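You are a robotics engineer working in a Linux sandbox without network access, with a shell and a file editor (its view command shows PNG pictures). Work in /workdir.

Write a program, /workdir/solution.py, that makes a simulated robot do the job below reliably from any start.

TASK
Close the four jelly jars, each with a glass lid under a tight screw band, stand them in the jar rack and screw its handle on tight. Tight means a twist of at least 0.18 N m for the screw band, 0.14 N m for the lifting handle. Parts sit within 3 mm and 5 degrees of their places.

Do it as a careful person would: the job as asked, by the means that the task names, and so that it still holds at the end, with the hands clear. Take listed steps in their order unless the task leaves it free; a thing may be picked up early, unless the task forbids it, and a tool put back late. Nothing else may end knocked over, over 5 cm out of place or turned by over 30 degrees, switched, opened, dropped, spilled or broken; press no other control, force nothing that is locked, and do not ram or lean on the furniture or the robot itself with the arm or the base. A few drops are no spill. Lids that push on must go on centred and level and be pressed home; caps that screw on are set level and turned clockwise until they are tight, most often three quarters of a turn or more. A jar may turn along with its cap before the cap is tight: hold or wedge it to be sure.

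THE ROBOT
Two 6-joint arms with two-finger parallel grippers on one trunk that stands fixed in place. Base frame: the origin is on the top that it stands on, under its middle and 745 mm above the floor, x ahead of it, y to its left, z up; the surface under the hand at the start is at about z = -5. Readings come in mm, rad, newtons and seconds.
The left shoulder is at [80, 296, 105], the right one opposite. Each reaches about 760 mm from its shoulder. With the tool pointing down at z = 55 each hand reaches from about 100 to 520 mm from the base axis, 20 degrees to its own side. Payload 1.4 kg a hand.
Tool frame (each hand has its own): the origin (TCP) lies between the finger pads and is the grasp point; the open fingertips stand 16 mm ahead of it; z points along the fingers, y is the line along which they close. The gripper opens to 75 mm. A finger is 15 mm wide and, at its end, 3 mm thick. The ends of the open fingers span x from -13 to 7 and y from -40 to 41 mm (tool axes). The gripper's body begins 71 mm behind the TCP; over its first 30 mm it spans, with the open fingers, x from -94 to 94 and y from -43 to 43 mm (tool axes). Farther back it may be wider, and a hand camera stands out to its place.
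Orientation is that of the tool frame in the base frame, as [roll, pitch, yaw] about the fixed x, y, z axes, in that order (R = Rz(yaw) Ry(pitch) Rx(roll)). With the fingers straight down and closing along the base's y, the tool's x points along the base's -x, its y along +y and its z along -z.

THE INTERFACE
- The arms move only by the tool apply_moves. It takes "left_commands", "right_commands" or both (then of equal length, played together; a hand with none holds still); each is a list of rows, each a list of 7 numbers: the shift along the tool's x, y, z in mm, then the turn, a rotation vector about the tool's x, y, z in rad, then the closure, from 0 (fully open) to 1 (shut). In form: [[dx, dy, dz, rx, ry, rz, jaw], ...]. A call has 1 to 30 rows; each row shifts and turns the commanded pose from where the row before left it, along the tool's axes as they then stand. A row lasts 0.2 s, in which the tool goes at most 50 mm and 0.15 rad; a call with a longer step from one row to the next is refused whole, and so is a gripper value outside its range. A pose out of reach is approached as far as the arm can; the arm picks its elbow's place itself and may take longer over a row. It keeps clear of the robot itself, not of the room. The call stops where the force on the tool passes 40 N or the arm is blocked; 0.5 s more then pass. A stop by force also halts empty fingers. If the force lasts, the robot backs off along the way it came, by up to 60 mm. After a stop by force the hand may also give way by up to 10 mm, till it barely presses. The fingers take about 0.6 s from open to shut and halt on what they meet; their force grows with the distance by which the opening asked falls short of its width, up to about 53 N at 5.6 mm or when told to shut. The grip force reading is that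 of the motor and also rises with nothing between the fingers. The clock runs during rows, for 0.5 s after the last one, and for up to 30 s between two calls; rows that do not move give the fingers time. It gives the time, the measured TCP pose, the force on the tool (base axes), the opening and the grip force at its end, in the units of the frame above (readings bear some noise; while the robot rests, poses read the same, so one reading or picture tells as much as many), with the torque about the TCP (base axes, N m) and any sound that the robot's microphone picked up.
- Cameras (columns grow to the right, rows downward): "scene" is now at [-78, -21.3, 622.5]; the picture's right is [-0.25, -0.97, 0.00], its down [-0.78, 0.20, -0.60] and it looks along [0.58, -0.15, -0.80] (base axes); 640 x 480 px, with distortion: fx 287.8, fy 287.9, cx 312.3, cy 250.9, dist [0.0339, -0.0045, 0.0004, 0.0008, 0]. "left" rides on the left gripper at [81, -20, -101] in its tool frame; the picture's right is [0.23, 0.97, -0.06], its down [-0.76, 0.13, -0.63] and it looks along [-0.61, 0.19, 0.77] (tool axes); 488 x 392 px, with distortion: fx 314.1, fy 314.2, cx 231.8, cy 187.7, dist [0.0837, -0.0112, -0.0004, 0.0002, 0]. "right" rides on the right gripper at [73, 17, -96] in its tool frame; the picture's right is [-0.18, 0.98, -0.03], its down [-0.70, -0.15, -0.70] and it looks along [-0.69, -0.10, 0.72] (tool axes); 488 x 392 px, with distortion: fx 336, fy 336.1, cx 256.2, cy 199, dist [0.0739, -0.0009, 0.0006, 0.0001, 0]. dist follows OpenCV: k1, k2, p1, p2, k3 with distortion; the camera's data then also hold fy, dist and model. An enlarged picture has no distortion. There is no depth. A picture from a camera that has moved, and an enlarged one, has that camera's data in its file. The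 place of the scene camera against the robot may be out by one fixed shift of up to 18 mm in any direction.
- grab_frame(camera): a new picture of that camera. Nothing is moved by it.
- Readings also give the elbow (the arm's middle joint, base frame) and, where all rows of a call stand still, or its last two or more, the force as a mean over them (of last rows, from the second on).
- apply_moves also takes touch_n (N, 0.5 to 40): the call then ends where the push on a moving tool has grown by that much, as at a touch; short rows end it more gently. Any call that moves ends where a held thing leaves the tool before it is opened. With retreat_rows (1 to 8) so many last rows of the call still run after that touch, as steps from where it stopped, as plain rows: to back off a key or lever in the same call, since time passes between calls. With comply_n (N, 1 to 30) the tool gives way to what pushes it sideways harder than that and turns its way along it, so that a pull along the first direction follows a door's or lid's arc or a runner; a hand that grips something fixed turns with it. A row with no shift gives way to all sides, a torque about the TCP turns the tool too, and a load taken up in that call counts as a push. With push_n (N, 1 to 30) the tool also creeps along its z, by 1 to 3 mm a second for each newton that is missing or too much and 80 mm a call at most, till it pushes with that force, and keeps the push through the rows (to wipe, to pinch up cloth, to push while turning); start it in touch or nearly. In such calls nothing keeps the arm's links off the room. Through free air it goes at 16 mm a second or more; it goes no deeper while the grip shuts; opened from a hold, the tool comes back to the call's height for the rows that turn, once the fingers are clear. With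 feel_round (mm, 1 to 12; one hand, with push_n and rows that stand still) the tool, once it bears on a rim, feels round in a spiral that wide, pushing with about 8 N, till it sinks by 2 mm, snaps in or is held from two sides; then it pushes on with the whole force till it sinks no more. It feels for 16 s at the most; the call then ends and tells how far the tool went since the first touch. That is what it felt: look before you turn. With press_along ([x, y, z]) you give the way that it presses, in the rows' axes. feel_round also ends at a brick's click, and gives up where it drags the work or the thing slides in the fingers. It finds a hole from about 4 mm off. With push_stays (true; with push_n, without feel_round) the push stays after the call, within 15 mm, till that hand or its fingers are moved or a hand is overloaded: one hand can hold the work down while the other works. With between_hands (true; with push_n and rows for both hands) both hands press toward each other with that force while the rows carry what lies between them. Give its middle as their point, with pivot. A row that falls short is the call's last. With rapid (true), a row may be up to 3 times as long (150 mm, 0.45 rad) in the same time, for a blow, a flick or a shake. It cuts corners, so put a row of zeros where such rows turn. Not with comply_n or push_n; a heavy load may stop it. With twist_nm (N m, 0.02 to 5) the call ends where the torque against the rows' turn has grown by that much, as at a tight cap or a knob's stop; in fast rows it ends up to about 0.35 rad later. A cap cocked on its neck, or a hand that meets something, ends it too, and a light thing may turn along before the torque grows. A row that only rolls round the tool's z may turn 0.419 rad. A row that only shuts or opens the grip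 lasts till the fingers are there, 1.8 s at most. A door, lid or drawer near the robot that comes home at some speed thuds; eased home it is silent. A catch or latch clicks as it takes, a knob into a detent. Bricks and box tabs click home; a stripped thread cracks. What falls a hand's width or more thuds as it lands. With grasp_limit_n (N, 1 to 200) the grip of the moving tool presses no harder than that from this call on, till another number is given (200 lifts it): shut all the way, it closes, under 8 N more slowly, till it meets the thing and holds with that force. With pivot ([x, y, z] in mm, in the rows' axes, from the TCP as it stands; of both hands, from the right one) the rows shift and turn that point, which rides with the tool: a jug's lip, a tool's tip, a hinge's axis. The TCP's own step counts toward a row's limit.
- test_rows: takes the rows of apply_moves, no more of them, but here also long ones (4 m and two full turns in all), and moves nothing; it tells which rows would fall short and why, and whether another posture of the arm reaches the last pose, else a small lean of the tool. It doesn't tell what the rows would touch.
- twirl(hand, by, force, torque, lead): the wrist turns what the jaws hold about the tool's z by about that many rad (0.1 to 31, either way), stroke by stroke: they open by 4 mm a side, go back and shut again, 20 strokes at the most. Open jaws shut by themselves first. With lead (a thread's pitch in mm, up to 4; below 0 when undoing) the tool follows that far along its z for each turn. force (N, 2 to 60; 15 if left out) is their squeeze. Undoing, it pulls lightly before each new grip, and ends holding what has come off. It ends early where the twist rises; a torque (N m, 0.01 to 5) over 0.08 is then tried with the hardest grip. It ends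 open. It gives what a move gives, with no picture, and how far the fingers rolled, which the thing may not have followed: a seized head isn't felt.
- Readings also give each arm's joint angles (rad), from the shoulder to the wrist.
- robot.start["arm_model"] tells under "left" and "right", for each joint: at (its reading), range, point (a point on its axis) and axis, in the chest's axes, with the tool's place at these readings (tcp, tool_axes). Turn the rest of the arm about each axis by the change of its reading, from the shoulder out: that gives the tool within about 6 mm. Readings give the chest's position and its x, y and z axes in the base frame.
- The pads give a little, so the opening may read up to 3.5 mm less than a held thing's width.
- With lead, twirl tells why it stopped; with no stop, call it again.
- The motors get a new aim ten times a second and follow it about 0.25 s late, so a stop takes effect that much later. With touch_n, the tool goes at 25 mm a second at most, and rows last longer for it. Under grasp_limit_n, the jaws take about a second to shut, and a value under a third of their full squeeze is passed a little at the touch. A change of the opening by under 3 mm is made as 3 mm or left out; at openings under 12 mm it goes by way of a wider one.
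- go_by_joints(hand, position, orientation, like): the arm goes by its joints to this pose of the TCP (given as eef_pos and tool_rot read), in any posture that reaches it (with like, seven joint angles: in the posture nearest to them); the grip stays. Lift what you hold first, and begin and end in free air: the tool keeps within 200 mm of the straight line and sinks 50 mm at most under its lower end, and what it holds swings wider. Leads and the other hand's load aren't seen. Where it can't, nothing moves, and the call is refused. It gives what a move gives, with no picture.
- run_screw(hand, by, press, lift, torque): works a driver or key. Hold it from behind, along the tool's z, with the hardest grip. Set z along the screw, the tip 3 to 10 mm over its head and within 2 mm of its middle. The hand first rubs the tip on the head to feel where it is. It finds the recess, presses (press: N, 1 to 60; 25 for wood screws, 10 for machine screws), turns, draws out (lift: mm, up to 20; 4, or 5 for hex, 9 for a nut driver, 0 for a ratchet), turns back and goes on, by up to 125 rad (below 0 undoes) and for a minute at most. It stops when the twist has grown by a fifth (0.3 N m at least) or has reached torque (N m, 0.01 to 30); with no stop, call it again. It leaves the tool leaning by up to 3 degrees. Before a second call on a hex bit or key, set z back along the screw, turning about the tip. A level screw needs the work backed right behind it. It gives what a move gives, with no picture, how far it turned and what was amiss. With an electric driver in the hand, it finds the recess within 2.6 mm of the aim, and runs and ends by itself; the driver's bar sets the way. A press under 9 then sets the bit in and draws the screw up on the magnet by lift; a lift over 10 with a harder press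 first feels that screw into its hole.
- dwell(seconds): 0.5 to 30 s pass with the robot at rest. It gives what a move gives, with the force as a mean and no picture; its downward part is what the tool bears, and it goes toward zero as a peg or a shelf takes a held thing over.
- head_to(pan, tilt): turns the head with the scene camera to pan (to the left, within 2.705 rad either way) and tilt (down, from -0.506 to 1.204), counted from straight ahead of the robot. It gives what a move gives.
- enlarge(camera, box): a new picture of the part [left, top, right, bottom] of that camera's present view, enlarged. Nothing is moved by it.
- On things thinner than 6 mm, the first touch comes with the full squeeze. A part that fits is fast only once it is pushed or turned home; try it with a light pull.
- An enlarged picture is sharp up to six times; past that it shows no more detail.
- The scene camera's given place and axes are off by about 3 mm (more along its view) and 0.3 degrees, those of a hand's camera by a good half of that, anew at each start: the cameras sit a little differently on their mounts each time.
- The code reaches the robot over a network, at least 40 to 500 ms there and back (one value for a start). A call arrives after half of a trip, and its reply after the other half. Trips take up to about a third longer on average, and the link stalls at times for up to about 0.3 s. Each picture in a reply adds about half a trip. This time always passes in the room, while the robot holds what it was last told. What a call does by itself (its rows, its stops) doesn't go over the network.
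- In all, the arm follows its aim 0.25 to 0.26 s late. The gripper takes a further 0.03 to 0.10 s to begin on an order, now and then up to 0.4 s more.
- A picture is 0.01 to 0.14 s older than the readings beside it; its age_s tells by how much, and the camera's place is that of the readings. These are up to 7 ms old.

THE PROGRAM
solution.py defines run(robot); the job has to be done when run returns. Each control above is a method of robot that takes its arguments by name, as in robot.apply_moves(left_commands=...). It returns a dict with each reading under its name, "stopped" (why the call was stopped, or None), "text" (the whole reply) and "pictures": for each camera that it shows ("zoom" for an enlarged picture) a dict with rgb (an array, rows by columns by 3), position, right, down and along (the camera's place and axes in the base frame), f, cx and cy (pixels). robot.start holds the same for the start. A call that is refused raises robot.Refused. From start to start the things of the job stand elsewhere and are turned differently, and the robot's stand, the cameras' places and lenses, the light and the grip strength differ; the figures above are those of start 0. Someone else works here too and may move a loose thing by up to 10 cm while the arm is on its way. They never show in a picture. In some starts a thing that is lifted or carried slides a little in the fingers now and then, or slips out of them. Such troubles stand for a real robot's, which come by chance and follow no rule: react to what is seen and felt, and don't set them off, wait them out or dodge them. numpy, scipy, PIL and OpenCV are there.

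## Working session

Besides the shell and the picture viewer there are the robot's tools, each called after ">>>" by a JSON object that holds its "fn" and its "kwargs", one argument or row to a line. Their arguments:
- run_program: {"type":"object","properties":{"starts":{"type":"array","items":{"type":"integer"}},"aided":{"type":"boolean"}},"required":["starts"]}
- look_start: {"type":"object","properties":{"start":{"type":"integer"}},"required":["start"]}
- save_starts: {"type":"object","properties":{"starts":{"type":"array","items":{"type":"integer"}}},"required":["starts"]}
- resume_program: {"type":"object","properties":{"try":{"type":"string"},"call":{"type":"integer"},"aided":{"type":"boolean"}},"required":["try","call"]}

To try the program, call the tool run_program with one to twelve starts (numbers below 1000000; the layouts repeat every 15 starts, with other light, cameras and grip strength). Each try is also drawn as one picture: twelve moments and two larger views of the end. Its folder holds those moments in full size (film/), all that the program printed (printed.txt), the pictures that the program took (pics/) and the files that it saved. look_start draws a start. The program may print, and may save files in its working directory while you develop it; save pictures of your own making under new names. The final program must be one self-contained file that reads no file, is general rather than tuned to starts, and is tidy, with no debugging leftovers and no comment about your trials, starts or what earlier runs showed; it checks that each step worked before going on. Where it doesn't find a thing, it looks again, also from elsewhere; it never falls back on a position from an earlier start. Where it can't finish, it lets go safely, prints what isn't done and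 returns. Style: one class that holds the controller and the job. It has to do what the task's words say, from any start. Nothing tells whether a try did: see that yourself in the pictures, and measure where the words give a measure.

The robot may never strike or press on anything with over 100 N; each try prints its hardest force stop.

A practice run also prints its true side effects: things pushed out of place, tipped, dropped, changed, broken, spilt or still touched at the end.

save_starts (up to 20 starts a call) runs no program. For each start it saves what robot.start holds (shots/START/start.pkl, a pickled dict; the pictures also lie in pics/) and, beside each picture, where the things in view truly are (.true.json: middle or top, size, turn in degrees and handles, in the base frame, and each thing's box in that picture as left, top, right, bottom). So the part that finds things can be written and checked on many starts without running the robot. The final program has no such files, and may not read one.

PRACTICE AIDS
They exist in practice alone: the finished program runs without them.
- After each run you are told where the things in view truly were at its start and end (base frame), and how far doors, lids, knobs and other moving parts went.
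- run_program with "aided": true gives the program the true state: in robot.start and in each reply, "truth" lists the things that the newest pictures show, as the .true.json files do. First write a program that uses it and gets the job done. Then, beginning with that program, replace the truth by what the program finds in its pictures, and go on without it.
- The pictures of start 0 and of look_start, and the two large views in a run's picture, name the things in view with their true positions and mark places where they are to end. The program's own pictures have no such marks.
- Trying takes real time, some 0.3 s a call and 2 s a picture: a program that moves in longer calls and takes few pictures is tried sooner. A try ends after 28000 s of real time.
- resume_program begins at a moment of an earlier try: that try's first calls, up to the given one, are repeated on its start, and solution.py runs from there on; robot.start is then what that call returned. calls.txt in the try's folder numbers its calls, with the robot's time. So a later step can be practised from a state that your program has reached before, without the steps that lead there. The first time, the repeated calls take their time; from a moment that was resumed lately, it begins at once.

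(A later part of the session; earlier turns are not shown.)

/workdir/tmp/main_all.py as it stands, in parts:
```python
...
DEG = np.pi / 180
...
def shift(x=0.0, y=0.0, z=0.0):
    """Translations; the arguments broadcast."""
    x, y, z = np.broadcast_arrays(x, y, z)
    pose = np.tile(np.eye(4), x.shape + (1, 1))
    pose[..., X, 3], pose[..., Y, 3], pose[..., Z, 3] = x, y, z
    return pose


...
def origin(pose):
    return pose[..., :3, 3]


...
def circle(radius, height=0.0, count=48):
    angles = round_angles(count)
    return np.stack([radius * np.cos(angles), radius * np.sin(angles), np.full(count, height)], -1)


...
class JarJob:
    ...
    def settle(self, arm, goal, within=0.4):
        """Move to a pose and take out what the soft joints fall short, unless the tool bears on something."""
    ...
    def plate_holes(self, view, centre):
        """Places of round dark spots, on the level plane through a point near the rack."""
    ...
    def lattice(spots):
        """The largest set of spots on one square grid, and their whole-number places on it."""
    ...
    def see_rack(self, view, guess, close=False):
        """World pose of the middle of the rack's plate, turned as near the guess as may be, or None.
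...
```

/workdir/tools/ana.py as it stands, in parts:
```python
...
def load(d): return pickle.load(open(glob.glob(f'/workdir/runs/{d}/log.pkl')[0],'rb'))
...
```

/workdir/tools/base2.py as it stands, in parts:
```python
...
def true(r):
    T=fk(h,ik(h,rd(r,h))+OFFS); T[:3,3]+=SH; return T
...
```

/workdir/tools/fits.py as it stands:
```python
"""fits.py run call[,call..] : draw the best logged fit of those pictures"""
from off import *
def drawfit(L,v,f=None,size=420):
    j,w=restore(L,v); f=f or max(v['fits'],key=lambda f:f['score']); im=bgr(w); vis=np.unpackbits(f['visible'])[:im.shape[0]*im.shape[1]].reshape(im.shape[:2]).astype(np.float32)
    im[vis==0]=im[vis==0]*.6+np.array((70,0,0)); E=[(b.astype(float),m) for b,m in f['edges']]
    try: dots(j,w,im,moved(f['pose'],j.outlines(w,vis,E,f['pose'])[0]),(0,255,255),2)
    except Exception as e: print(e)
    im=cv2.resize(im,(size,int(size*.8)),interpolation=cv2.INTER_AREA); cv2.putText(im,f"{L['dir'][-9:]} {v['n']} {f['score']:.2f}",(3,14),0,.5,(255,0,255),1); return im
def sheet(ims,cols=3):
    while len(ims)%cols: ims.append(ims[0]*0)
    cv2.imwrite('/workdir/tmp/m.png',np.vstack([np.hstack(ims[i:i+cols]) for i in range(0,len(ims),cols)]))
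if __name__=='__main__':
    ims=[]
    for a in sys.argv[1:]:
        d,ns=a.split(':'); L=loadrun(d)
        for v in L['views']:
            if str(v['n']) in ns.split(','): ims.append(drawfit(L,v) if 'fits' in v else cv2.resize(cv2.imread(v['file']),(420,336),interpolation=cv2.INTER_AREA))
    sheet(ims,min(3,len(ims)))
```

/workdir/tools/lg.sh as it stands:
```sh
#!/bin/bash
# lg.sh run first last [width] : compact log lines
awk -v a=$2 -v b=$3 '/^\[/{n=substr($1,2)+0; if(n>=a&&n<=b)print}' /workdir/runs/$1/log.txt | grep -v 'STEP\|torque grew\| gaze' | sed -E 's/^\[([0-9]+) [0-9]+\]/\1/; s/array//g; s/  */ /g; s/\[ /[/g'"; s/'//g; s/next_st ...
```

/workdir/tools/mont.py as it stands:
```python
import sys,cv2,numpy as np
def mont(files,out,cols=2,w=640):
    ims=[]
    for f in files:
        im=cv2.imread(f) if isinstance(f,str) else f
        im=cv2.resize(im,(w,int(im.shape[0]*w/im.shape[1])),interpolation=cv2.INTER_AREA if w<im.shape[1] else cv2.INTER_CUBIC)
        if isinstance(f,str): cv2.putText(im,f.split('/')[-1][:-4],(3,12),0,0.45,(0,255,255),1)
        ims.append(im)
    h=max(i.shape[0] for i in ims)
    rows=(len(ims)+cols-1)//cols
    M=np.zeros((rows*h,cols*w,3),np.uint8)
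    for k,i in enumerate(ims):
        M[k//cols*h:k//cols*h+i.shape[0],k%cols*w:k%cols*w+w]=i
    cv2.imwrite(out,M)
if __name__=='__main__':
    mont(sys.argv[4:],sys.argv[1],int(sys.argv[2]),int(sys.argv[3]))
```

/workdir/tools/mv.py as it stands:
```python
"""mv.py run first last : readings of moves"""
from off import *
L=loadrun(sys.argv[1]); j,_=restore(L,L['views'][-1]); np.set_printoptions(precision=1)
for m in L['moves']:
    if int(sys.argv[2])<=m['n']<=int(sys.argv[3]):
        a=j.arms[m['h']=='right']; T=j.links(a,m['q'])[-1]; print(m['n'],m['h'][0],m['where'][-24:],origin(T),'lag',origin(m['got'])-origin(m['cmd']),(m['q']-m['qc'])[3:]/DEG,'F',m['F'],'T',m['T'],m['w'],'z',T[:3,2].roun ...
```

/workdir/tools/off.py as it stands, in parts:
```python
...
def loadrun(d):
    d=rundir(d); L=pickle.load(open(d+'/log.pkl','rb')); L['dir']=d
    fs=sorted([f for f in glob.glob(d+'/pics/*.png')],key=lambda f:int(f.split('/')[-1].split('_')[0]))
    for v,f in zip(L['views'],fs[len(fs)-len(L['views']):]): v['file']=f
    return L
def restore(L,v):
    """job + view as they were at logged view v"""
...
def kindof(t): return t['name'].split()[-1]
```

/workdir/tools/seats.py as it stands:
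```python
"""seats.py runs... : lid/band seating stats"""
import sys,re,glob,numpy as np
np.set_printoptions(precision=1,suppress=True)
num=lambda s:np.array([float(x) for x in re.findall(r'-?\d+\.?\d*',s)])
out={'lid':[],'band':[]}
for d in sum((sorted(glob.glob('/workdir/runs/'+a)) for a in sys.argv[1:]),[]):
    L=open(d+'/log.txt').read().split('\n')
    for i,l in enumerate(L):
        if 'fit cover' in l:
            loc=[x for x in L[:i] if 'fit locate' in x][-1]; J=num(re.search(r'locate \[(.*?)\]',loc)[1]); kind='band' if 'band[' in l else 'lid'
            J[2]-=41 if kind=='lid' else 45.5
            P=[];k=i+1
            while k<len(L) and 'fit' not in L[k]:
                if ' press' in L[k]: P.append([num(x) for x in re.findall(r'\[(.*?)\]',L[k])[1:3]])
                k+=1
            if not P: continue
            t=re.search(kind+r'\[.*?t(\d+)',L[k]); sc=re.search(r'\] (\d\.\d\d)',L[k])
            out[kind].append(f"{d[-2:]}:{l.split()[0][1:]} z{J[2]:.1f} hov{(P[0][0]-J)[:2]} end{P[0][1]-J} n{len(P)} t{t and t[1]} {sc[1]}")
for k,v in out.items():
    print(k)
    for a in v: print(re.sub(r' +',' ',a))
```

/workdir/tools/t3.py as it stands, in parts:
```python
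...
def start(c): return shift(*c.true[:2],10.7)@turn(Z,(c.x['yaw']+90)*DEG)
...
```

View /workdir/tmp/m.png

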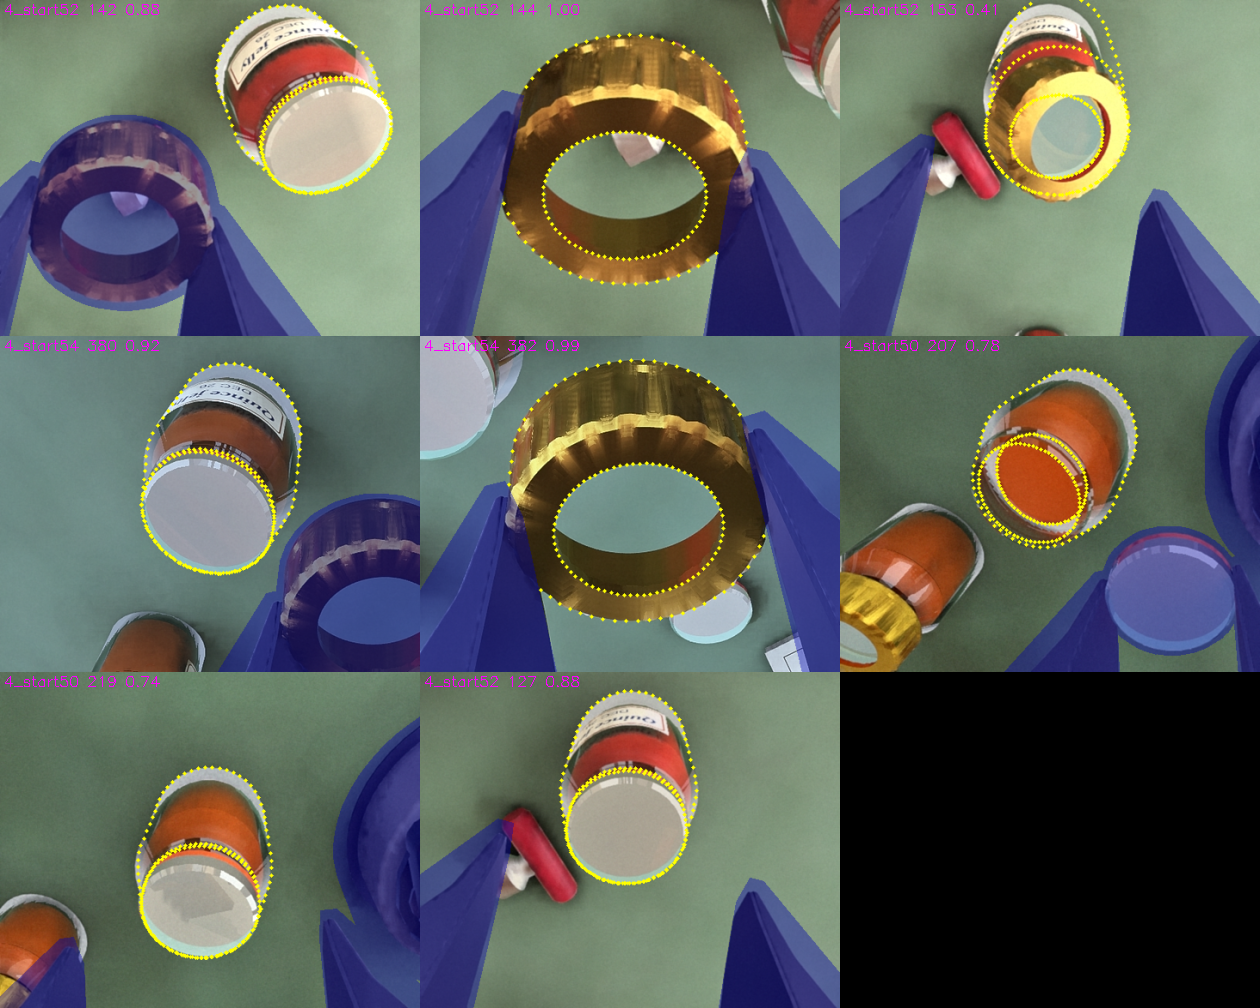

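```bash
cd /workdir/tools
./lg.sh 024_start48 342 400 170; echo; ./lg.sh 024_start48 770 800 170; python mv.py 024_start48 350 355
```

```text
342 fit regrip_band [374.3 -270.1 109.4] d [-4.3 8. -1. ] [-0.7 -1.2 0. ] 0.47 jar[389, -236, 56]y159t40 lid[378, -262, 87]y-144t40 band[378, -262, 89]y-125t40
345 grasp right F[1.1 -0.5 1.6] T[0.04, 0.1, 0.07] w50.3
346 stroke 234 105 True [377.5 -274. 101.5] F[2. -0.4 0.2] T[0.12, -0.06, -0.08] w50.3 Tax -0.06
347 stroke 12 0 True [377. -274.7 100.9] F[-1.7 0.5 0.6] T[0.05, 0.0, 0.02] w50.3 Tax -0.00
353 fit set_down [377.8 -347.4 98.4] d [4.4 1. 4.1] [0.4 0.8 -0. ] 0.30 jar[376, -341, 43]y160t4 lid[377, -345, 86]y-170t4 band[377, -343, 86]y131t4
355 press {} [381.6 -345.3 10.3] -> [380.2 -345.8 10.3] F[-0.1 -0.2 3.6] T[-0.05, -0.02, -0.01] w50.0 None
355 SETBACK something is in the way under a jar [close_jar, screw_band, put_aside, set_down]
359 fit set_down [376. -348.9 98.1] d [3.2 1. 5. ] [-0.9 -1.1 -0. ] 0.28 jar[374, -344, 43]y160t2 lid[374, -346, 86]y-170t2 band[374, -345, 86]y132t2
361 press {} [378.9 -349.7 9.8] -> [378.4 -350.1 9.3] F[2.8 -0.1 6.9] T[-0.09, -0.06, 0.03] w50.0 None
376 plan close_jar/cover (right, lid, ([232., -370., 1.]), ([291., -553., 76.]), tilt, 0, cost, 0.1) 0.5s
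378 fit locate [235.6 -374.8 6.7] d [4. -4.8 -2.2] [-0.2 -0.1 0. ] 1.00 lid[235, -368, 2]y-114t0
385 grasp right F[1.2 -0.1 1.1] T[0.01, -0.02, 0.0] w41.5
388 fit locate [285.9 -551. 35.8] d [2.2 -5.4 0.1] [-0.1 -0.6 0. ] 0.51 jar[287, -542, 35]y129t0 lid[252, -569, 120]y-144t1
390 fit cover [250.4 -574.3 138.8] d [-1. -0.4 2. ] [0.3 -0.7 0. ] 0.98 lid[252, -569, 120]y-144t1
394 press {} [286. -550.9 83.7] -> [285.6 -551. 81.6] F[-1.3 1.6 5.4] T[-0.18, 0.0, 0.05] w41.5 None
395 !! [stopped in row 5 (right hand): it sank and bears again, or is held from two sides; the commanded pose is now the measured one]
395 press {feel_round: 5} [285.6 -551. 81.6] -> [286.9 -546.6 76.3] F[0.7 0.5 1.8] T[0.02, 0.01, -0.02] w41.5 stopped in row 5 (right hand): it sank and bears again, or i
396 press {} [286.9 -546.6 76.3] -> [287. -546.7 75.9] F[0.8 -2.1 5.2] T[-0.09, -0.16, -0.02] w41.5 None
397 SETBACK a lid doesnt go down into its place [close_jar, cover, seat]

770 fit locate [270.4 -139.5 145.5] d [0.4 -2.8 2.2] [0.1 0.1 -0.5] 0.67 rack[273, -131, 60]y12t0 handle[273, -131, 140]y-133t0
775 grasp right F[-2.4 -0.8 -0.1] T[0.01, -0.01, -0.01] w16.7
776 stroke 70 69 False [267.1 -135.7 165.9] F[-0.6 -0.7 0.4] T[0.0, 0.11, 0.06] w16.7 Tax 0.06
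782 fit locate [271.3 -139.4 143.7] d [-0.4 0.8 -1.8] [0.2 0.3 0. ] 0.90 rack[273, -131, 60]y12t0 handle[273, -131, 140]y157t0
789 grasp right F[-0.6 -0.2 0.5] T[0.0, 0.02, 0.0] w59.2
790 stroke 90 89 False [267.6 -136. 164.3] F[-3. -0.2 0.1] T[-0.14, -0.1, 0.06] w59.2 Tax 0.06
797 fit locate [272.5 -138.1 142.9] d [-0.7 -1.8 -0.8] [0.3 0.1 0.3] 0.80 rack[273, -131, 60]y12t0 handle[273, -131, 139]y69t0
798 SETBACK a pose is out of the right arms reach [screw_handle, take_hold, travel]
350 l _jar/screw_band/straight [ 393.  -182.2   87.9] lag [-0.1 -1.3  0.7] [0.2 0.2 0.2] F [5.7, -4.6, 0.6] T [-0.02, 0.05, 0.02] 75.1 z [-0.07, -0.81, -0.58]
351 l r/screw_band/park/travel [347.9 290.4 491.6] lag [ 1.5  1.1 -1.4] [-1.  -1.1 -0. ] F [0.7, 0.6, -1.7] T [0.08, -0.06, -0.01] 75.1 z [1.0, -0.01, 0.07]
352 r ut_aside/set_down/travel [ 382.3 -348.3  102.7] lag [ 2.3  1.7 -0.3] [-0.7 -1.4 -0.4] F [-3.8, 0.2, -4.6] T [-0.02, -0.06, -0.04] 50.3 z [0.01, 0.02, -1.0]
354 r _aside/set_down/straight [ 381.  -347.2   95.2] lag [1.  2.8 2.1] [ 0.2 -1.3 -0.2] F [4.1, -1.2, 6.1] T [-0.07, -0.06, 0.03] 50.3 z [0.01, 0.02, -1.0]
355 r ide/set_down/press/press [ 379.7 -347.8   95.3] lag [-0.3  2.2  2.1] [ 0.3 -1.3 -0.3] F [-0.1, -0.2, 3.6] T [-0.05, -0.02, -0.01] 50.0 z [0.01, 0.02, -1.0]
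```

```bash
cd /workdir/tools && ./lg.sh 024_start45 552 575 260; python mv.py 024_start45 562 568; ./lg.sh 024_start45 620 670 150; ./lg.sh 024_start45 765 870 170 | grep -v gaze; grep -A12 Traceback ../runs/024_start45/log.txt | tail -8
```

```text
553 press {} [200.2 -501.8 9.7] -> [200. -501.5 9.5] F[1. -0.6 7.4] T[-0.11, 0.12, 0.02] w48.8 None
557 plan stand_up/relocate (left, handle, ([214., 220., 17.]), ([260., -320., 1.]), tilt, 60, cost, 9.2) 1.7s
560 fit locate [210.6 256.7 11.3] d [-3.8 0.6 -2.8] [-0.1 0. 0.5] 0.81 handle[214, 234, 6]y-174t99
565 grasp left F[0.7 1.4 7.2] T[0.99, 0.06, 0.01] w59.2
566 !! [stopped in row 4 (left hand): the held thing left the tool; the commanded pose is now the measured one]
566 SETBACK the left arm was held up: stopped in row 4 (left hand): the held thing left the tool; the commanded pose is now the measured one [stand_up, relocate, pick, lift, straight, follow, play, send, send]
575 fit identify [210.9 255.4 12. ] d [-2. -2.4 1.3] [0.1 0.2 -1.9] 0.41 handle[214, 232, 6]y-172t99
575 fit identify [209.7 251.2 14.5] d [1.1 -4.1 3.8] [0. -0. -6.2] 0.83 handle[214, 232, 6]y-172t99
575 stock True handle[211.3 239.1 14.5]
562 l te/pick/take_hold/travel [207.6 285.7  43.4] lag [ 0.1  0.9 -1.2] [-0.2 -0.1 -0.4] F [0.1, 1.3, -0.2] T [-0.01, 0.01, -0.03] 75.0 z [0.07, -0.63, -0.78]
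563 l ake_hold/settle/straight [211.  263.7  17.5] lag [1.  1.3 0.9] [0.4 0.3 0. ] F [-0.9, 1.7, 1.4] T [0.05, 0.03, -0.06] 75.0 z [0.07, -0.62, -0.78]
564 l ake_hold/settle/straight [210.9 264.   17.2] lag [0.9 1.6 0.6] [ 0.5  0.2 -0.1] F [3.1, 1.7, 13.0] T [1.42, 0.58, -0.48] 74.7 z [0.07, -0.62, -0.78]
565 l /grasp/grasp/set_fingers [209.4 263.1  17.7] lag [-0.6  0.7  1.1] [ 0.7  0.1 -0. ] F [0.7, 1.4, 7.2] T [0.99, 0.06, 0.01] 59.2 z [0.07, -0.62, -0.78]
567 r /clear_hands/set_fingers [ 358.9 -292.4  493.7] lag [-2.1 -1.3  0.5] [ 0.9 -0.6  0.4] F [0.8, 0.1, 0.5] T [-0.04, -0.01, 0.0] 74.9 z [1.0, -0.0, 0.06]
568 l /clear_hands/set_fingers [208.9 263.5  34.5] lag [ 0.  -0.1  0. ] [ 0.  0. -0.] F [-0.5, -0.2, 0.9] T [0.0, -0.03, 0.01] 75.0 z [0.07, -0.63, -0.77]
620 fit let_go [490.7 -4.8 52.4] d [-0.4 0.2 0.9] [0.1 -0.5 -0. ] 0.78 lid[492, -19, 84]y158t0 jar[492, -18, 42]y-131t0 band[492, -18, 84]y-97t0
622 plan rack_jar (right, jar, ([200., -502., 9.]), ([502., -105., 4.]), tilt, 30, cost, 3.6) 0.9s
624 fit locate [195.3 -489.9 47.6] d [-12.4 1.7 -8.9] [-0.5 -0.6 -0. ] 0.87 lid[192, -499, 79]y42t0 jar[194, -500, 36]y-86t0 band[194, -500, 79]y117t0
630 grasp right F[-0.1 0.7 0.2] T[-0.11, -0.03, -0.02] w50.2
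633 SETBACK the rack isnt where it should be [rack_jar, sight_rack, sight_rack]
637 fit set_down [199.5 -493.7 100. ] d [0.3 0.4 0.5] [-0.1 -0.3 0. ] 0.79 lid[196, -504, 94]y41t2 jar[197, -504, 51]y-86t2 band[197, -505, 93]y116t2
639 press {} [200.1 -494.4 6.7] -> [201. -494.9 0.2] F[-1.5 2.3 9.3] T[0.13, 0.19, 0.0] w50.2 None
654 plan rack_jar (right, jar, ([203., 4., -2.]), ([502., -105., 4.]), tilt, 30, cost, 3.6) 0.8s
656 fit locate [203.1 2.8 44.2] d [1.7 -0.3 -0.8] [0.2 0.4 -0. ] 0.86 jar[204, -8, 36]y42t0 lid[204, -7, 78]y136t0 band[204, -8, 78]y45t0
663 grasp right F[0.5 1. 1.6] T[0.01, 0.02, 0.05] w51.0
666 SETBACK the rack isnt where it should be [rack_jar, sight_rack, sight_rack]
670 fit set_down [203.1 7.3 101.5] d [-0. 0.4 -1.2] [0.5 -0. -0.4] 0.89 jar[205, -4, 54]y41t2 lid[204, -1, 97]y135t2 band[204, -3, 97]y44t2
768 grasp right F[-0.4 -0.1 -0.9] T[-0.02, 0.0, -0.03] w59.2
771 sight [-0.1 2.5 0.4] stud [-0.1 2.5 0.4] [0. 0. 0.]
772 fit mount_handle [340.6 -65.7 191.2] d [1.6 0.3 -0.4] [0. -1.5 -0.2] 0.94 handle[345, -75, 168]y127t1
778 press {} [446.7 -60. 137.1] -> [446.5 -60.3 129.5] F[-4.3 -2.2 0. ] T[-0.03, 0.03, -0.01] w59.2 None
779 press {feel_round: 5} [446.5 -60.3 129.5] -> [448.1 -60.3 128.6] F[-4.4 -0.1 9.7] T[-0.15, 0.12, -0.02] w59.2 None
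780 press {} [448.1 -60.3 128.6] -> [448.4 -60.1 128.6] F[-5.9 -2.4 7.7] T[-0.14, 0.16, -0.01] w59.2 None
781 SETBACK a handle doesnt go down into its place [mount_handle, seat]
784 fit set_down [291.3 -321.2 58.8] d [0.4 0.1 -0.7] [0.1 -0.2 0. ] 0.95 handle[294, -332, 34]y60t1
786 press {} [293.5 -321.8 7.2] -> [294.1 -321.5 -1.3] F[-0.3 -0.1 5.2] T[0.01, 0.09, 0.01] w59.2 None
801 plan mount_handle (right, handle, ([294., -321., -1.]), ([446., -63., 124.]), tilt, 20, cost, 3.4) 0.0s
803 fit locate [293.9 -322. 19.8] d [-0.1 0.6 0.1] [0.2 0. -0.1] 0.96 handle[294, -332, 16]y60t0
810 grasp right F[0.4 0. -0.1] T[-0.01, -0.03, 0.01] w59.2
813 sight [0.2 3. 0.1] stud [0.2 3. 0.1] [0. 0. 0.]
814 fit mount_handle [343.9 -64.7 187.6] d [0.5 0.5 0.3] [-0.2 -1. 0. ] 0.94 handle[347, -75, 164]y128t0
820 press {} [446.6 -59.6 136.9] -> [447.1 -59.9 129.6] F[-3.6 -1.5 1.3] T[-0.05, 0.03, -0.01] w59.2 None
821 press {feel_round: 5} [447.1 -59.9 129.6] -> [446.2 -58.4 128.8] F[-6.4 -2.9 6.9] T[-0.22, 0.14, -0.05] w59.2 None
822 press {} [446.2 -58.4 128.8] -> [448.6 -56. 128.7] F[-1.4 -0.4 11.3] T[-0.22, 0.12, -0.05] w59.2 None
823 SETBACK a handle doesnt go down into its place [mount_handle, seat]
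826 fit set_down [292.2 -317.8 57.7] d [0.3 0. -0.6] [-0.1 0.2 0. ] 0.96 handle[295, -328, 33]y61t2
828 press {} [294.4 -318. 5. ] -> [295. -318.3 -1.4] F[-2.7 0.4 5.8] T[0.01, 0.09, -0.01] w59.2 None
843 plan mount_handle (right, handle, ([295., -318., -1.]), ([446., -63., 124.]), tilt, 35, cost, 7.5) 0.0s
845 fit locate [295.9 -317.7 19.1] d [-0.5 -0.9 -0.5] [0.2 0.3 0.5] 0.96 handle[295, -328, 16]y60t0
851 grasp right F[-0.2 0.2 0.6] T[-0.04, -0.03, -0.02] w59.2
854 sight [1. 3. -0.] stud [1. 3. -0.] [0. 0. 0.]
855 fit mount_handle [339.5 -165.7 187. ] d [0.9 0.4 -0.7] [0. -1.5 -0.1] 0.95 handle[344, -175, 165]y127t0
861 press {} [446.6 -60. 135.8] -> [447. -60.7 124. ] F[-1.2 0.7 6.7] T[-0.02, 0.01, -0.03] w59.2 None
867 fit locate [447.4 -62.3 144.9] d [0.7 1.5 -0.1] [-0. 0.4 -1.1] 0.96 rack[447, -74, 61]y-172t0 handle[447, -74, 141]y127t0
    for t in j.known(): j.measure(None,t,t.pose)
                        ~~~~~~~~~^^^^^^^^^^^^^^^
  File "solution.py", line 1046, in measure
    fits = [self.fit(view, edges, stand @ turn(Z, spin * DEG), (8, 8, 3, 0.4, 0.4, 10 * has_heading), reach, visible)
            ~~~~~~~~^^^^^^^^^^^^^^^^^^^^^^^^^^^^^^^^^^^^^^^^^^^^^^^^^^^^^^^^^^^^^^^^^^^^^^^^^^^^^^^^^^^^^^^^^^^^^^^^^
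  File "solution.py", line 1628, in fit
    s.say(' fit', [x for x in w if x not in ('fit', 'measure', 'see_load', 'check_load')][-1], origin(p), 'd', origin(d), rotation_vector(d) / DEG, f'{sc:.2f}', s.near(origin(p)))
                  ~~~~~~~~~~~~~~~~~~~~~~~~~~~~~~~~~~~~~~~~~~~~~~~~~~~~~~~~~~~~~~~~~~~~~~~^^^^
```

```bash
cd /workdir/runs && for f in 0{18,19,20,21,22,23,24}*/log.txt; do grep -A5 "fit mount_handle" $f | grep -E "press|fit locate" | sed -E "s/ +/ /g; s/\] F.*//; s/ d \[.*\] 0\./ 0./" | sed "s|^|${f:0:11} |" | cut -c1-150; done | grep -v start45; grep -h " sight" 02[24]*/log.txt | sed -E 's/ +/ /g; s/ stud.*//; s/.*sight//' | tr '\n' ' '; cd ../tools; python fits.py 024_start45:633,666,771,772 024_start48:388,797
```

```text
021_start35 [130 290] press {} [ 296.3 -227.1 136.7] -> [ 296. -227.1 123.1
021_start35 [134 296] fit locate [ 295.8 -227.8 145.2] 0.69 rack[307, -217, 64]y-109t0 handle[307, -217, 145]y11t0
021_start37 [147 267] press {} [336. 221.2 136.8] -> [336. 220.7 130.2
021_start37 [148 284] press {'feel_round': 4} [336. 220.7 130.2] -> [336.3 220.8 130. 
021_start37 [154 297] press {} [319.3 492.1 10.7] -> [321.2 492.3 1.7
021_start37 [185 345] press {} [336.3 221.1 136.9] -> [336.6 220.5 129.9
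021_start37 [186 362] press {'feel_round': 4} [336.6 220.5 129.9] -> [336.5 220.4 129.6
021_start37 [192 375] press {} [316.5 491.5 10.3] -> [317.8 491.6 1.5
021_start37 [223 422] press {} [334.5 221.9 136.9] -> [335. 221.2 129.4
021_start37 [224 438] press {'feel_round': 4} [335. 221.2 129.4] -> [335.4 221.8 129. 
021_start37 [230 451] press {} [317. 489.7 8.8] -> [318.2 490.3 -0.3
021_start37 [262 501] press {} [335.8 220. 136.1] -> [336.7 218.6 129.7
021_start37 [263 518] press {'feel_round': 4} [336.7 218.6 129.7] -> [336.7 219.7 129.7
022_start16 [286 492] press {} [ 391.7 -110.5 140.2] -> [ 390.7 -110.7 128.9
022_start16 [287 502] SETBACK the right arm was held up: stopped in row 5 (right hand): it sank and bears again, or is held from two sides; the comman
022_start36 [722 1351] press {} [253. 337.3 138. ] -> [254.5 337.7 129.9
022_start36 [723 1368] press {'feel_round': 4} [254.5 337.7 129.9] -> [253.5 341.3 126.7
022_start36 [729 1374] fit locate [251. 336.6 145.7] 0.85 rack[265, 339, 61]y-82t0 handle[265, 339, 142]y-171t0
024_start48 [748 1317] press {} [ 273.2 -136.8 135. ] -> [ 272.7 -136.5 121.6
024_start48 [755 1332] fit locate [ 272. -137.2 143.3] 0.72 rack[273, -131, 60]y12t0 handle[273, -131, 140]y27t0
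 [1. 0.9 0.6]  [0.6 0.3 0.5]  [-2.7 0.4 -0.4]  FAILED  [0.4 0.9 0.4]  [-0.2 1.1 1. ]  [-1.1 0.2 0.4]  FAILED  [ 0.1 0.7 -0.5]  [ 0.6 -0.7 0.4]  FAILED  [ 0.1 -0.3 -0.2]  FAILED  [2.2 0.6 1.1]  [ 2.7 -0.6 0. ]  [ 1.5 -0. 0.6]  [-0.8 0.3 -0.3]  [-0.1 2.5 0.4]  [0.2 3. 0.1]  [ 1. 3. -0.]  [ 0.2 -0.1 -0.1]  [-1.3 -0.6 0.2]  [-0.5 -0.5 -0.7]  [-0.4 0.6 -0.5]  [ 1.3 -0.8 0.4] grep: 019*/log.txt: No such file or directory
grep: 020*/log.txt: No such file or directory
grep: 023*/log.txt: No such file or directory
```

View /workdir/tmp/m.png

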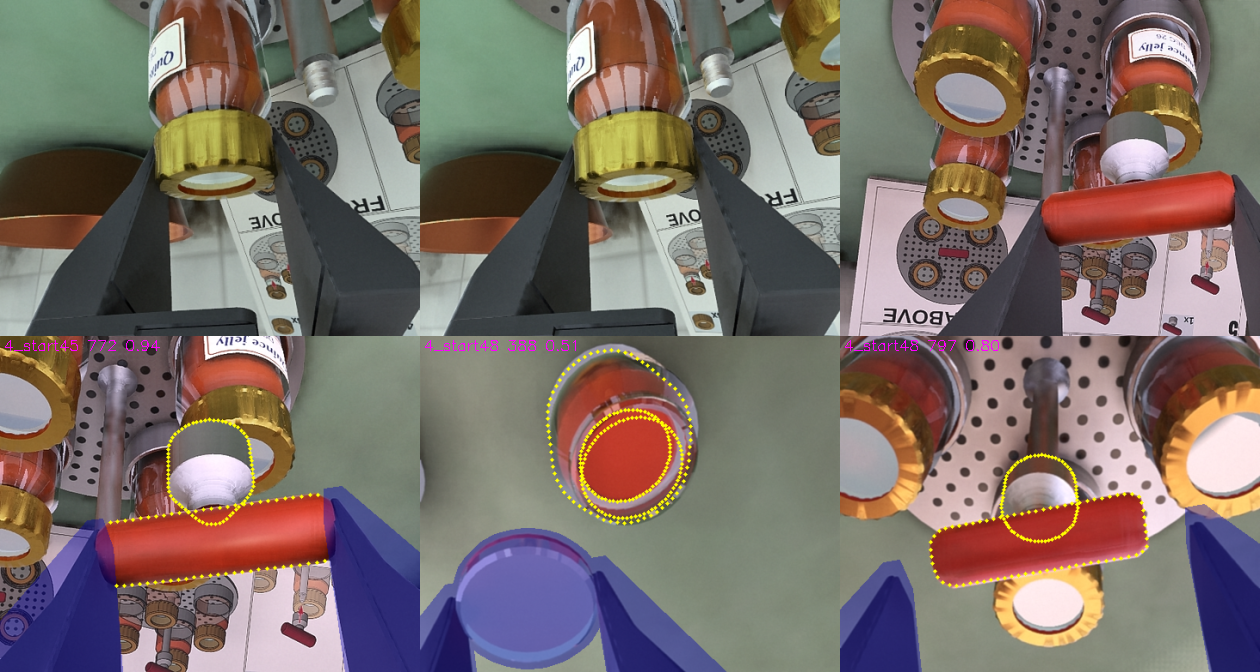

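```bash
cd /workdir/tools && cat > sights.py <<'E'
from off import *
np.set_printoptions(precision=1)
for d in sys.argv[1:]:
    L=loadrun(d); V=L['views']
    for i,v in enumerate(V):
        if not v['where'].endswith('sight_rack'): continue
        j,w=restore(L,v); seen=j.see_rack(w,j.rack,close=True); a=w.arm
        n=len(j.lattice(j.plate_holes(w,origin(j.rack)))[0])
        if seen is None or 'fits' not in V[i+1]: print(d[-2:],v['n'],'none',n); continue
        f=V[i+1]['fits'][-1]; P=f['pose']@a.load_pose; k=a.load.kind
        c=origin(P@shift(z=21 if k=='handle' else 83.5))
        T=[t for t in v['truth']+V[i+1]['truth'] if kindof(t)==('handle' if k=='handle' else 'band')]; t=min(T,key=lambda t:norm(np.array(t['centre'])-c))
        R=[t for t in v['truth'] if kindof(t)=='rack'][0]; true=np.array(R['centre'])-t['centre']
        up=shift(z=c[Z]-4)
        print(d[-2:],v['n'],k[0],n,'none',(origin(j.rack)-c-true)[:2],'shift',(origin(seen)-c-true)[:2],'full',(origin(seen@up)-c-true)[:2],'tilt',seen[:2,Z]/DEG)
E
python sights.py 022_start36 024_start45 024_start48 022_start16; python - <<'E'
import json,glob
print(json.load(open(sorted(glob.glob('/workdir/shots/*/pics/*scene*.true.json'))[0]))[:2] if True else '')
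E
```

```text
36 628 j 77 none [1.2 0.5] shift [1.3 1.2] full [1.2 0.9] tilt [-0.  -0.1]
36 651 j 69 none [ 0.4 -0.2] shift [ 1. -1.] full [ 1.  -0.7] tilt [0.  0.1]
36 671 j 74 none [1.  0.7] shift [1.4 1.6] full [1.  0.7] tilt [-0.2 -0.3]
36 694 j 49 none [ 0.  -0.5] shift [ 0.2 -0.8] full [ 0.1 -0.9] tilt [-0. -0.]
36 717 h 24 none [2.4 0.9] shift [2.4 1.4] full [1.9 1.6] tilt [-0.2  0. ]
45 610 j 27 none [-1.2  1.2] shift [1.  1.9] full [0.6 1.5] tilt [-0.2 -0.2]
45 633 none 0
45 666 none 0
45 699 j 24 none [-0.9 -0.1] shift [ 1.8 -0.7] full [ 0.9 -0.4] tilt [-0.4  0.1]
45 723 j 45 none [-0.3 -0.1] shift [ 1.1 -0.1] full [ 0.8 -0.1] tilt [-0.2 -0. ]
45 747 j 49 none [0.7 1.3] shift [-0.1  1.6] full [0.4 1.1] tilt [ 0.2 -0.2]
45 771 h 31 none [ 0.9 -0.5] shift [0.8 2.1] full [1.  1.4] tilt [ 0.1 -0.2]
45 813 h 32 none [ 0.5 -0.7] shift [0.7 2.2] full [0.7 1.5] tilt [ 0.  -0.3]
45 854 h 21 none [-0.5 -1.6] shift [0.5 1.4] full [-0.   1.2] tilt [-0.2 -0.1]
48 645 j 87 none [0.7 2.2] shift [0.8 2.1] full [0.8 0.7] tilt [-0.  -0.5]
48 669 j 78 none [ 2.4 -0.3] shift [ 1.1 -0.9] full [ 1.2 -0.9] tilt [ 0. -0.]
48 693 j 78 none [0.  1.9] shift [-0.5  1.5] full [-0.1  1.1] tilt [ 0.2 -0.1]
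48 717 j 72 none [0.1 1.8] shift [-0.3  2.4] full [0.1 1.3] tilt [ 0.1 -0.4]
48 741 h 22 none [ 0.  -0.9] shift [ 1.4 -1.7] full [-0.1 -2.2] tilt [-0.5 -0.2]
16 194 j 74 none [ -95.6 -333.8] shift [ -94.6 -332.9] full [ -94.7 -333.3] tilt [-0.  -0.1]
16 215 j 72 none [-129.2 -136.7] shift [-128.7 -136.3] full [-128.9 -136.4] tilt [-0.1 -0. ]
16 236 j 69 none [ -76.  -296.9] shift [ -78.7 -296.5] full [ -78.3 -296.7] tilt [ 0.1 -0.1]
16 257 j 32 none [ -73.7 -187.1] shift [ -73.4 -189. ] full [ -73.7 -188.7] tilt [-0.1  0.1]
16 279 h 37 none [ 0.8 -0.4] shift [1.3 0.5] full [0.9 0.3] tilt [-0.1 -0.1]Traceback (most recent call last):
  File "<stdin>", line 2, in <module>
KeyError: slice(None, 2, None)
```

```bash
cd /workdir/tools && cat > lagplot.py <<'E'
from off import *
im=np.full((2*330,3*400,3),255,np.uint8)
for d in sys.argv[1:]:
    L=loadrun(d); last={}
    for m in L['moves']:
        p=last.get(m['h']); last[m['h']]=m
        w=m['where']
        if p is None or m['n']<80 or m['h']!='right' or not ('take_hold' in w or 'cover' in w) or 'press' in w or 'set_fingers' in w or 'let_go' in w: continue
        dq=(m['q']-p['q'])/DEG; lag=(m['q']-m['qc'])/DEG
        for k in range(6):
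            x=np.arcsinh(dq[k]*10)*26; sc=(300,300,300,60,60,60)[k]
            cv2.circle(im,(int(k%3*400+200+np.clip(x,-195,195)),int(k//3*330+165-np.clip(lag[k]*sc,-160,160))),2,(0,0,255) if 'settle' in w else (255,0,0),-1)
for k in range(6):
    x,y=k%3*400+200,k//3*330+165; cv2.line(im,(x-195,y),(x+195,y),0); cv2.line(im,(x,y-160),(x,y+160),0); cv2.line(im,(x-9,y-60),(x+9,y-60),0); cv2.putText(im,'j%d tick %s'%(k,(.2,1)[k>2]),(x+10,y-145),0,.5,0)
    for t in (.1,1,10): cv2.line(im,(x+int(np.arcsinh(t*10)*26),y-5),(x+int(np.arcsinh(t*10)*26),y+5),0)
cv2.imwrite('/workdir/tmp/m.png',im)
E
python lagplot.py 024_start48
```

```text
(no output)
```

View /workdir/tmp/m.png

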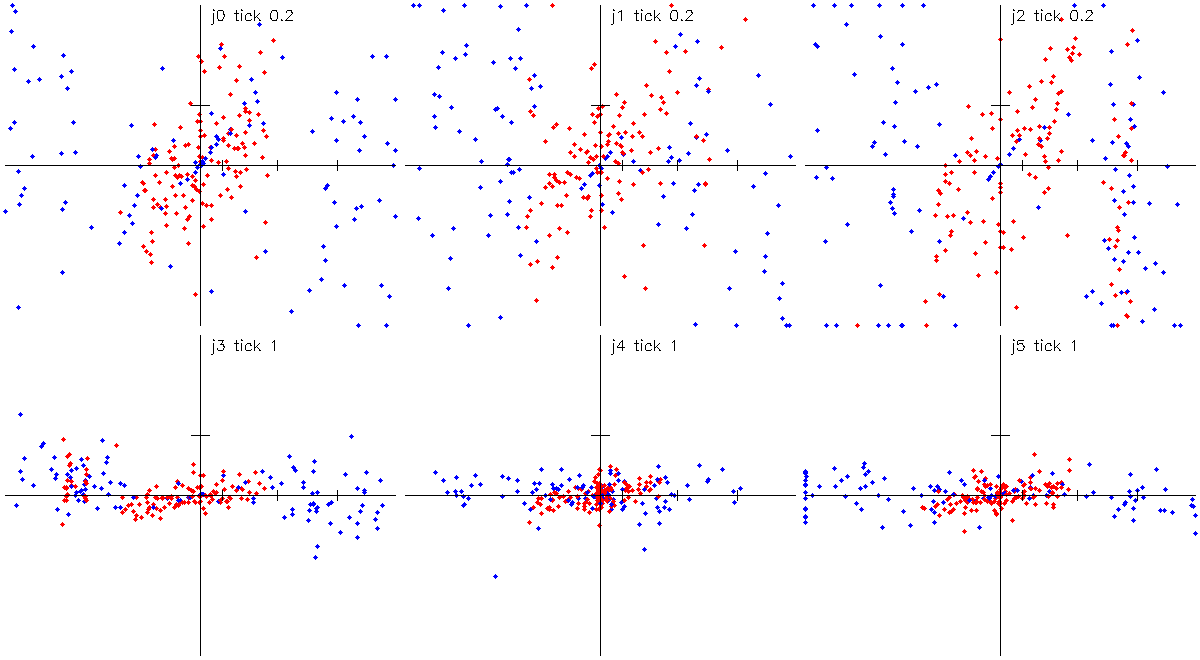

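```bash
cd /workdir && cp solution.py tmp/sol_024.py && cat > solution.py <<'E'
import numpy as np, pickle
from scipy.spatial.transform import Rotation as R
def run(robot):
    rng=np.random.default_rng(1); S={'r':robot.start}; log={}
    def pos(): return np.array(S['r']['right_eef_pos'])
    M=R.from_euler('xyz',robot.start['right_tool_rot']).as_matrix()
    def mv(rows,**k):
        S['r']=robot.apply_moves(right_commands=[[*map(float,M.T@np.array(r,float)),0,0,0,0] for r in rows],**k); return pos()
    goal=np.array([340,-330,135.]); cmd=pos()
    def go(p,n=4):
        nonlocal cmd
        d=p-cmd; cmd=p.copy(); return mv([d/n]*n)
    go(goal,10)
    for rep in range(8):
        for g in (0,0.3,0.6,1.0):
            go(goal+np.append(rng.uniform(-30,30,2),10)); e=[go(goal)-goal]
            for k in range(5): e.append(go(cmd-g*e[-1],3)-goal)
            log.setdefault(('gain',g),[]).append(e)
        for n in (2,6,15):
            go(goal+np.append(rng.uniform(-10,10,2),10)); a=go(goal); b=go(goal-(0,0,12),n); c=go(goal); d=go(goal-(0,0,12),n)
            log.setdefault(('down',n),[]).append([a-goal,b-goal,c-goal,d-goal])
    pickle.dump(log,open('log.pkl','wb'))
    np.set_printoptions(precision=2,suppress=True)
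    for k,v in log.items():
        v=np.array(v); print(k,np.sqrt((v[...,:2]**2).sum(-1).mean(0)), np.sqrt((np.diff(v[...,:2],axis=1)**2).sum(-1).mean(0)))
    raise SystemExit
E
```

```text
(no output)
```

>>> {"fn": "run_program", "kwargs": {
  "starts": [45,48],
  "aided": true
}}

```text
start 45: the program ran to its end; ended at 530 s after 345 calls; force stops 0; side effects: none; picture: runs/025_start45/film.png
truly, at the start (base frame, mm): jar rack middle [447.0, -74.0, 61.0], turned -172.0 degrees; quince jelly jar middle [142.0, 66.0, 36.0], turned 87.0 degrees; glass lid middle [353.0, -416.0, 3.0], turned 149.0 degrees; quince jelly jar middle [287.0, 300.0, 36.0], turned 55.0 degrees; glass lid middle [230.0, -310.0, 3.0], turned 105.0 degrees; quince jelly jar middle [329.0, 136.0, 36.0], turned 91.0 degrees; glass lid middle [377.0, -294.0, 3.0], turned 153.0 degrees; quince jelly jar middle [442.0, 168.0, 36.0], turned -85.0 degrees; glass lid middle [449.0, -285.0, 3.0], turned 56.0 degrees; screw band middle [265.0, -386.0, 6.0], turned 91.0 degrees; screw band middle [214.0, -580.0, 6.0], turned 139.0 degrees; screw band middle [472.0, -507.0, 6.0], turned 27.0 degrees; screw band middle [255.0, -179.0, 6.0], turned -175.0 degrees; lifting handle middle [214.0, 234.0, 6.0], turned -174.0 degrees; water bath pot middle [529.0, 426.0, 86.0], turned -94.0 degrees; copper preserving pan middle [716.0, -411.0, 48.0], turned -120.0 degrees
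truly, at the end (base frame, mm): jar rack middle [447.0, -74.0, 61.0], turned -172.0 degrees; quince jelly jar middle [142.0, 66.0, 36.0], turned 87.0 degrees; glass lid middle [353.0, -416.0, 3.0], turned 149.0 degrees; quince jelly jar middle [287.0, 300.0, 36.0], turned 55.0 degrees; glass lid middle [230.0, -310.0, 3.0], turned 105.0 degrees; quince jelly jar middle [329.0, 136.0, 36.0], turned 91.0 degrees; glass lid middle [377.0, -294.0, 3.0], turned 153.0 degrees; quince jelly jar middle [442.0, 168.0, 36.0], turned -85.0 degrees; glass lid middle [449.0, -285.0, 3.0], turned 56.0 degrees; screw band middle [265.0, -386.0, 6.0], turned 91.0 degrees; screw band middle [214.0, -580.0, 6.0], turned 139.0 degrees; screw band middle [472.0, -507.0, 6.0], turned 27.0 degrees; screw band middle [255.0, -179.0, 6.0], turned -175.0 degrees; lifting handle middle [214.0, 234.0, 6.0], turned -174.0 degrees; water bath pot middle [529.0, 426.0, 86.0], turned -94.0 degrees; leaflet middle [684.0, 26.0, 128.0], turned -78.0 degrees
('gain', 0) [2.67 2.67 2.67 2.67 2.67 2.67] [0.15 0.   0.   0.   0.  ]
('gain', 0.3) [2.74 1.86 1.56 1.38 1.3  0.81] [1.22 1.12 0.86 1.17 1.05]
('gain', 0.6) [2.73 1.66 1.14 0.81 0.91 0.95] [1.77 1.38 0.87 1.38 1.06]
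('gain', 1.0) [2.64 1.27 0.72 0.79 0.66 1.03] [2.83 1.39 0.94 0.86 1.28]
('down', 2) [2.52 2.54 2.68 2.76] [0.79 0.95 0.84]
('down', 6) [2.55 2.52 3.63 2.87] [0.7  1.47 1.01]
('down', 15) [2.93 2.94 3.46 2.83] [0.81 1.19 1.36]

start 48: the program ran to its end; ended at 478 s after 345 calls; force stops 0; side effects: none; picture: runs/025_start48/film.png
truly, at the start (base frame, mm): jar rack middle [273.0, -131.0, 60.0], turned 12.0 degrees; quince jelly jar middle [303.0, 144.0, 35.0], turned -100.0 degrees; glass lid middle [451.0, -144.0, 2.0], turned -3.0 degrees; quince jelly jar middle [169.0, 197.0, 35.0], turned -66.0 degrees; glass lid middle [420.0, -432.0, 2.0], turned -48.0 degrees; quince jelly jar middle [440.0, 42.0, 35.0], turned 90.0 degrees; glass lid middle [450.0, -534.0, 2.0], turned 172.0 degrees; quince jelly jar middle [282.0, 255.0, 35.0], turned -96.0 degrees; glass lid middle [235.0, -368.0, 2.0], turned -114.0 degrees; screw band middle [175.0, -444.0, 5.0], turned -15.0 degrees; screw band middle [428.0, -324.0, 5.0], turned -112.0 degrees; screw band middle [478.0, -232.0, 5.0], turned -114.0 degrees; lifting handle middle [287.0, 67.0, 5.0], turned -169.0 degrees; water bath pot middle [568.0, 372.0, 85.0], turned -71.0 degrees; leaflet middle [664.0, -63.0, 127.0], turned -94.0 degrees; copper preserving pan middle [710.0, -521.0, 47.0], turned -51.0 degrees
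truly, at the end (base frame, mm): jar rack middle [273.0, -131.0, 60.0], turned 12.0 degrees; quince jelly jar middle [303.0, 144.0, 35.0], turned -100.0 degrees; glass lid middle [451.0, -144.0, 2.0], turned -3.0 degrees; quince jelly jar middle [169.0, 197.0, 35.0], turned -66.0 degrees; glass lid middle [420.0, -432.0, 2.0], turned -48.0 degrees; quince jelly jar middle [440.0, 42.0, 35.0], turned 90.0 degrees; glass lid middle [450.0, -534.0, 2.0], turned 172.0 degrees; quince jelly jar middle [282.0, 255.0, 35.0], turned -96.0 degrees; glass lid middle [235.0, -368.0, 2.0], turned -114.0 degrees; screw band middle [253.0, -459.0, 5.0], turned 92.0 degrees; screw band middle [428.0, -324.0, 5.0], turned -112.0 degrees; screw band middle [478.0, -232.0, 5.0], turned -114.0 degrees; lifting handle middle [287.0, 67.0, 5.0], turned -169.0 degrees; water bath pot middle [568.0, 372.0, 85.0], turned -71.0 degrees; leaflet middle [664.0, -63.0, 127.0], turned -94.0 degrees; copper preserving pan middle [710.0, -521.0, 47.0], turned -51.0 degrees
('gain', 0) [1.24 1.19 1.19 1.19 1.19 1.19] [0.23 0.   0.   0.   0.  ]
('gain', 0.3) [1.62 0.87 0.57 0.55 0.35 0.54] [1.2  0.68 0.61 0.39 0.49]
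('gain', 0.6) [1.38 0.6  0.56 0.44 0.6  0.5 ] [1.08 0.83 0.51 0.59 0.61]
('gain', 1.0) [1.31 0.53 0.58 0.55 0.6  0.48] [1.51 0.64 0.68 0.82 0.72]
('down', 2) [1.28 1.31 1.61 1.35] [0.92 0.84 0.65]
('down', 6) [1.69 1.23 1.49 1.24] [0.86 0.67 0.82]
('down', 15) [1.28 1.12 1.61 1.21] [0.85 1.04 1.1 ]
```

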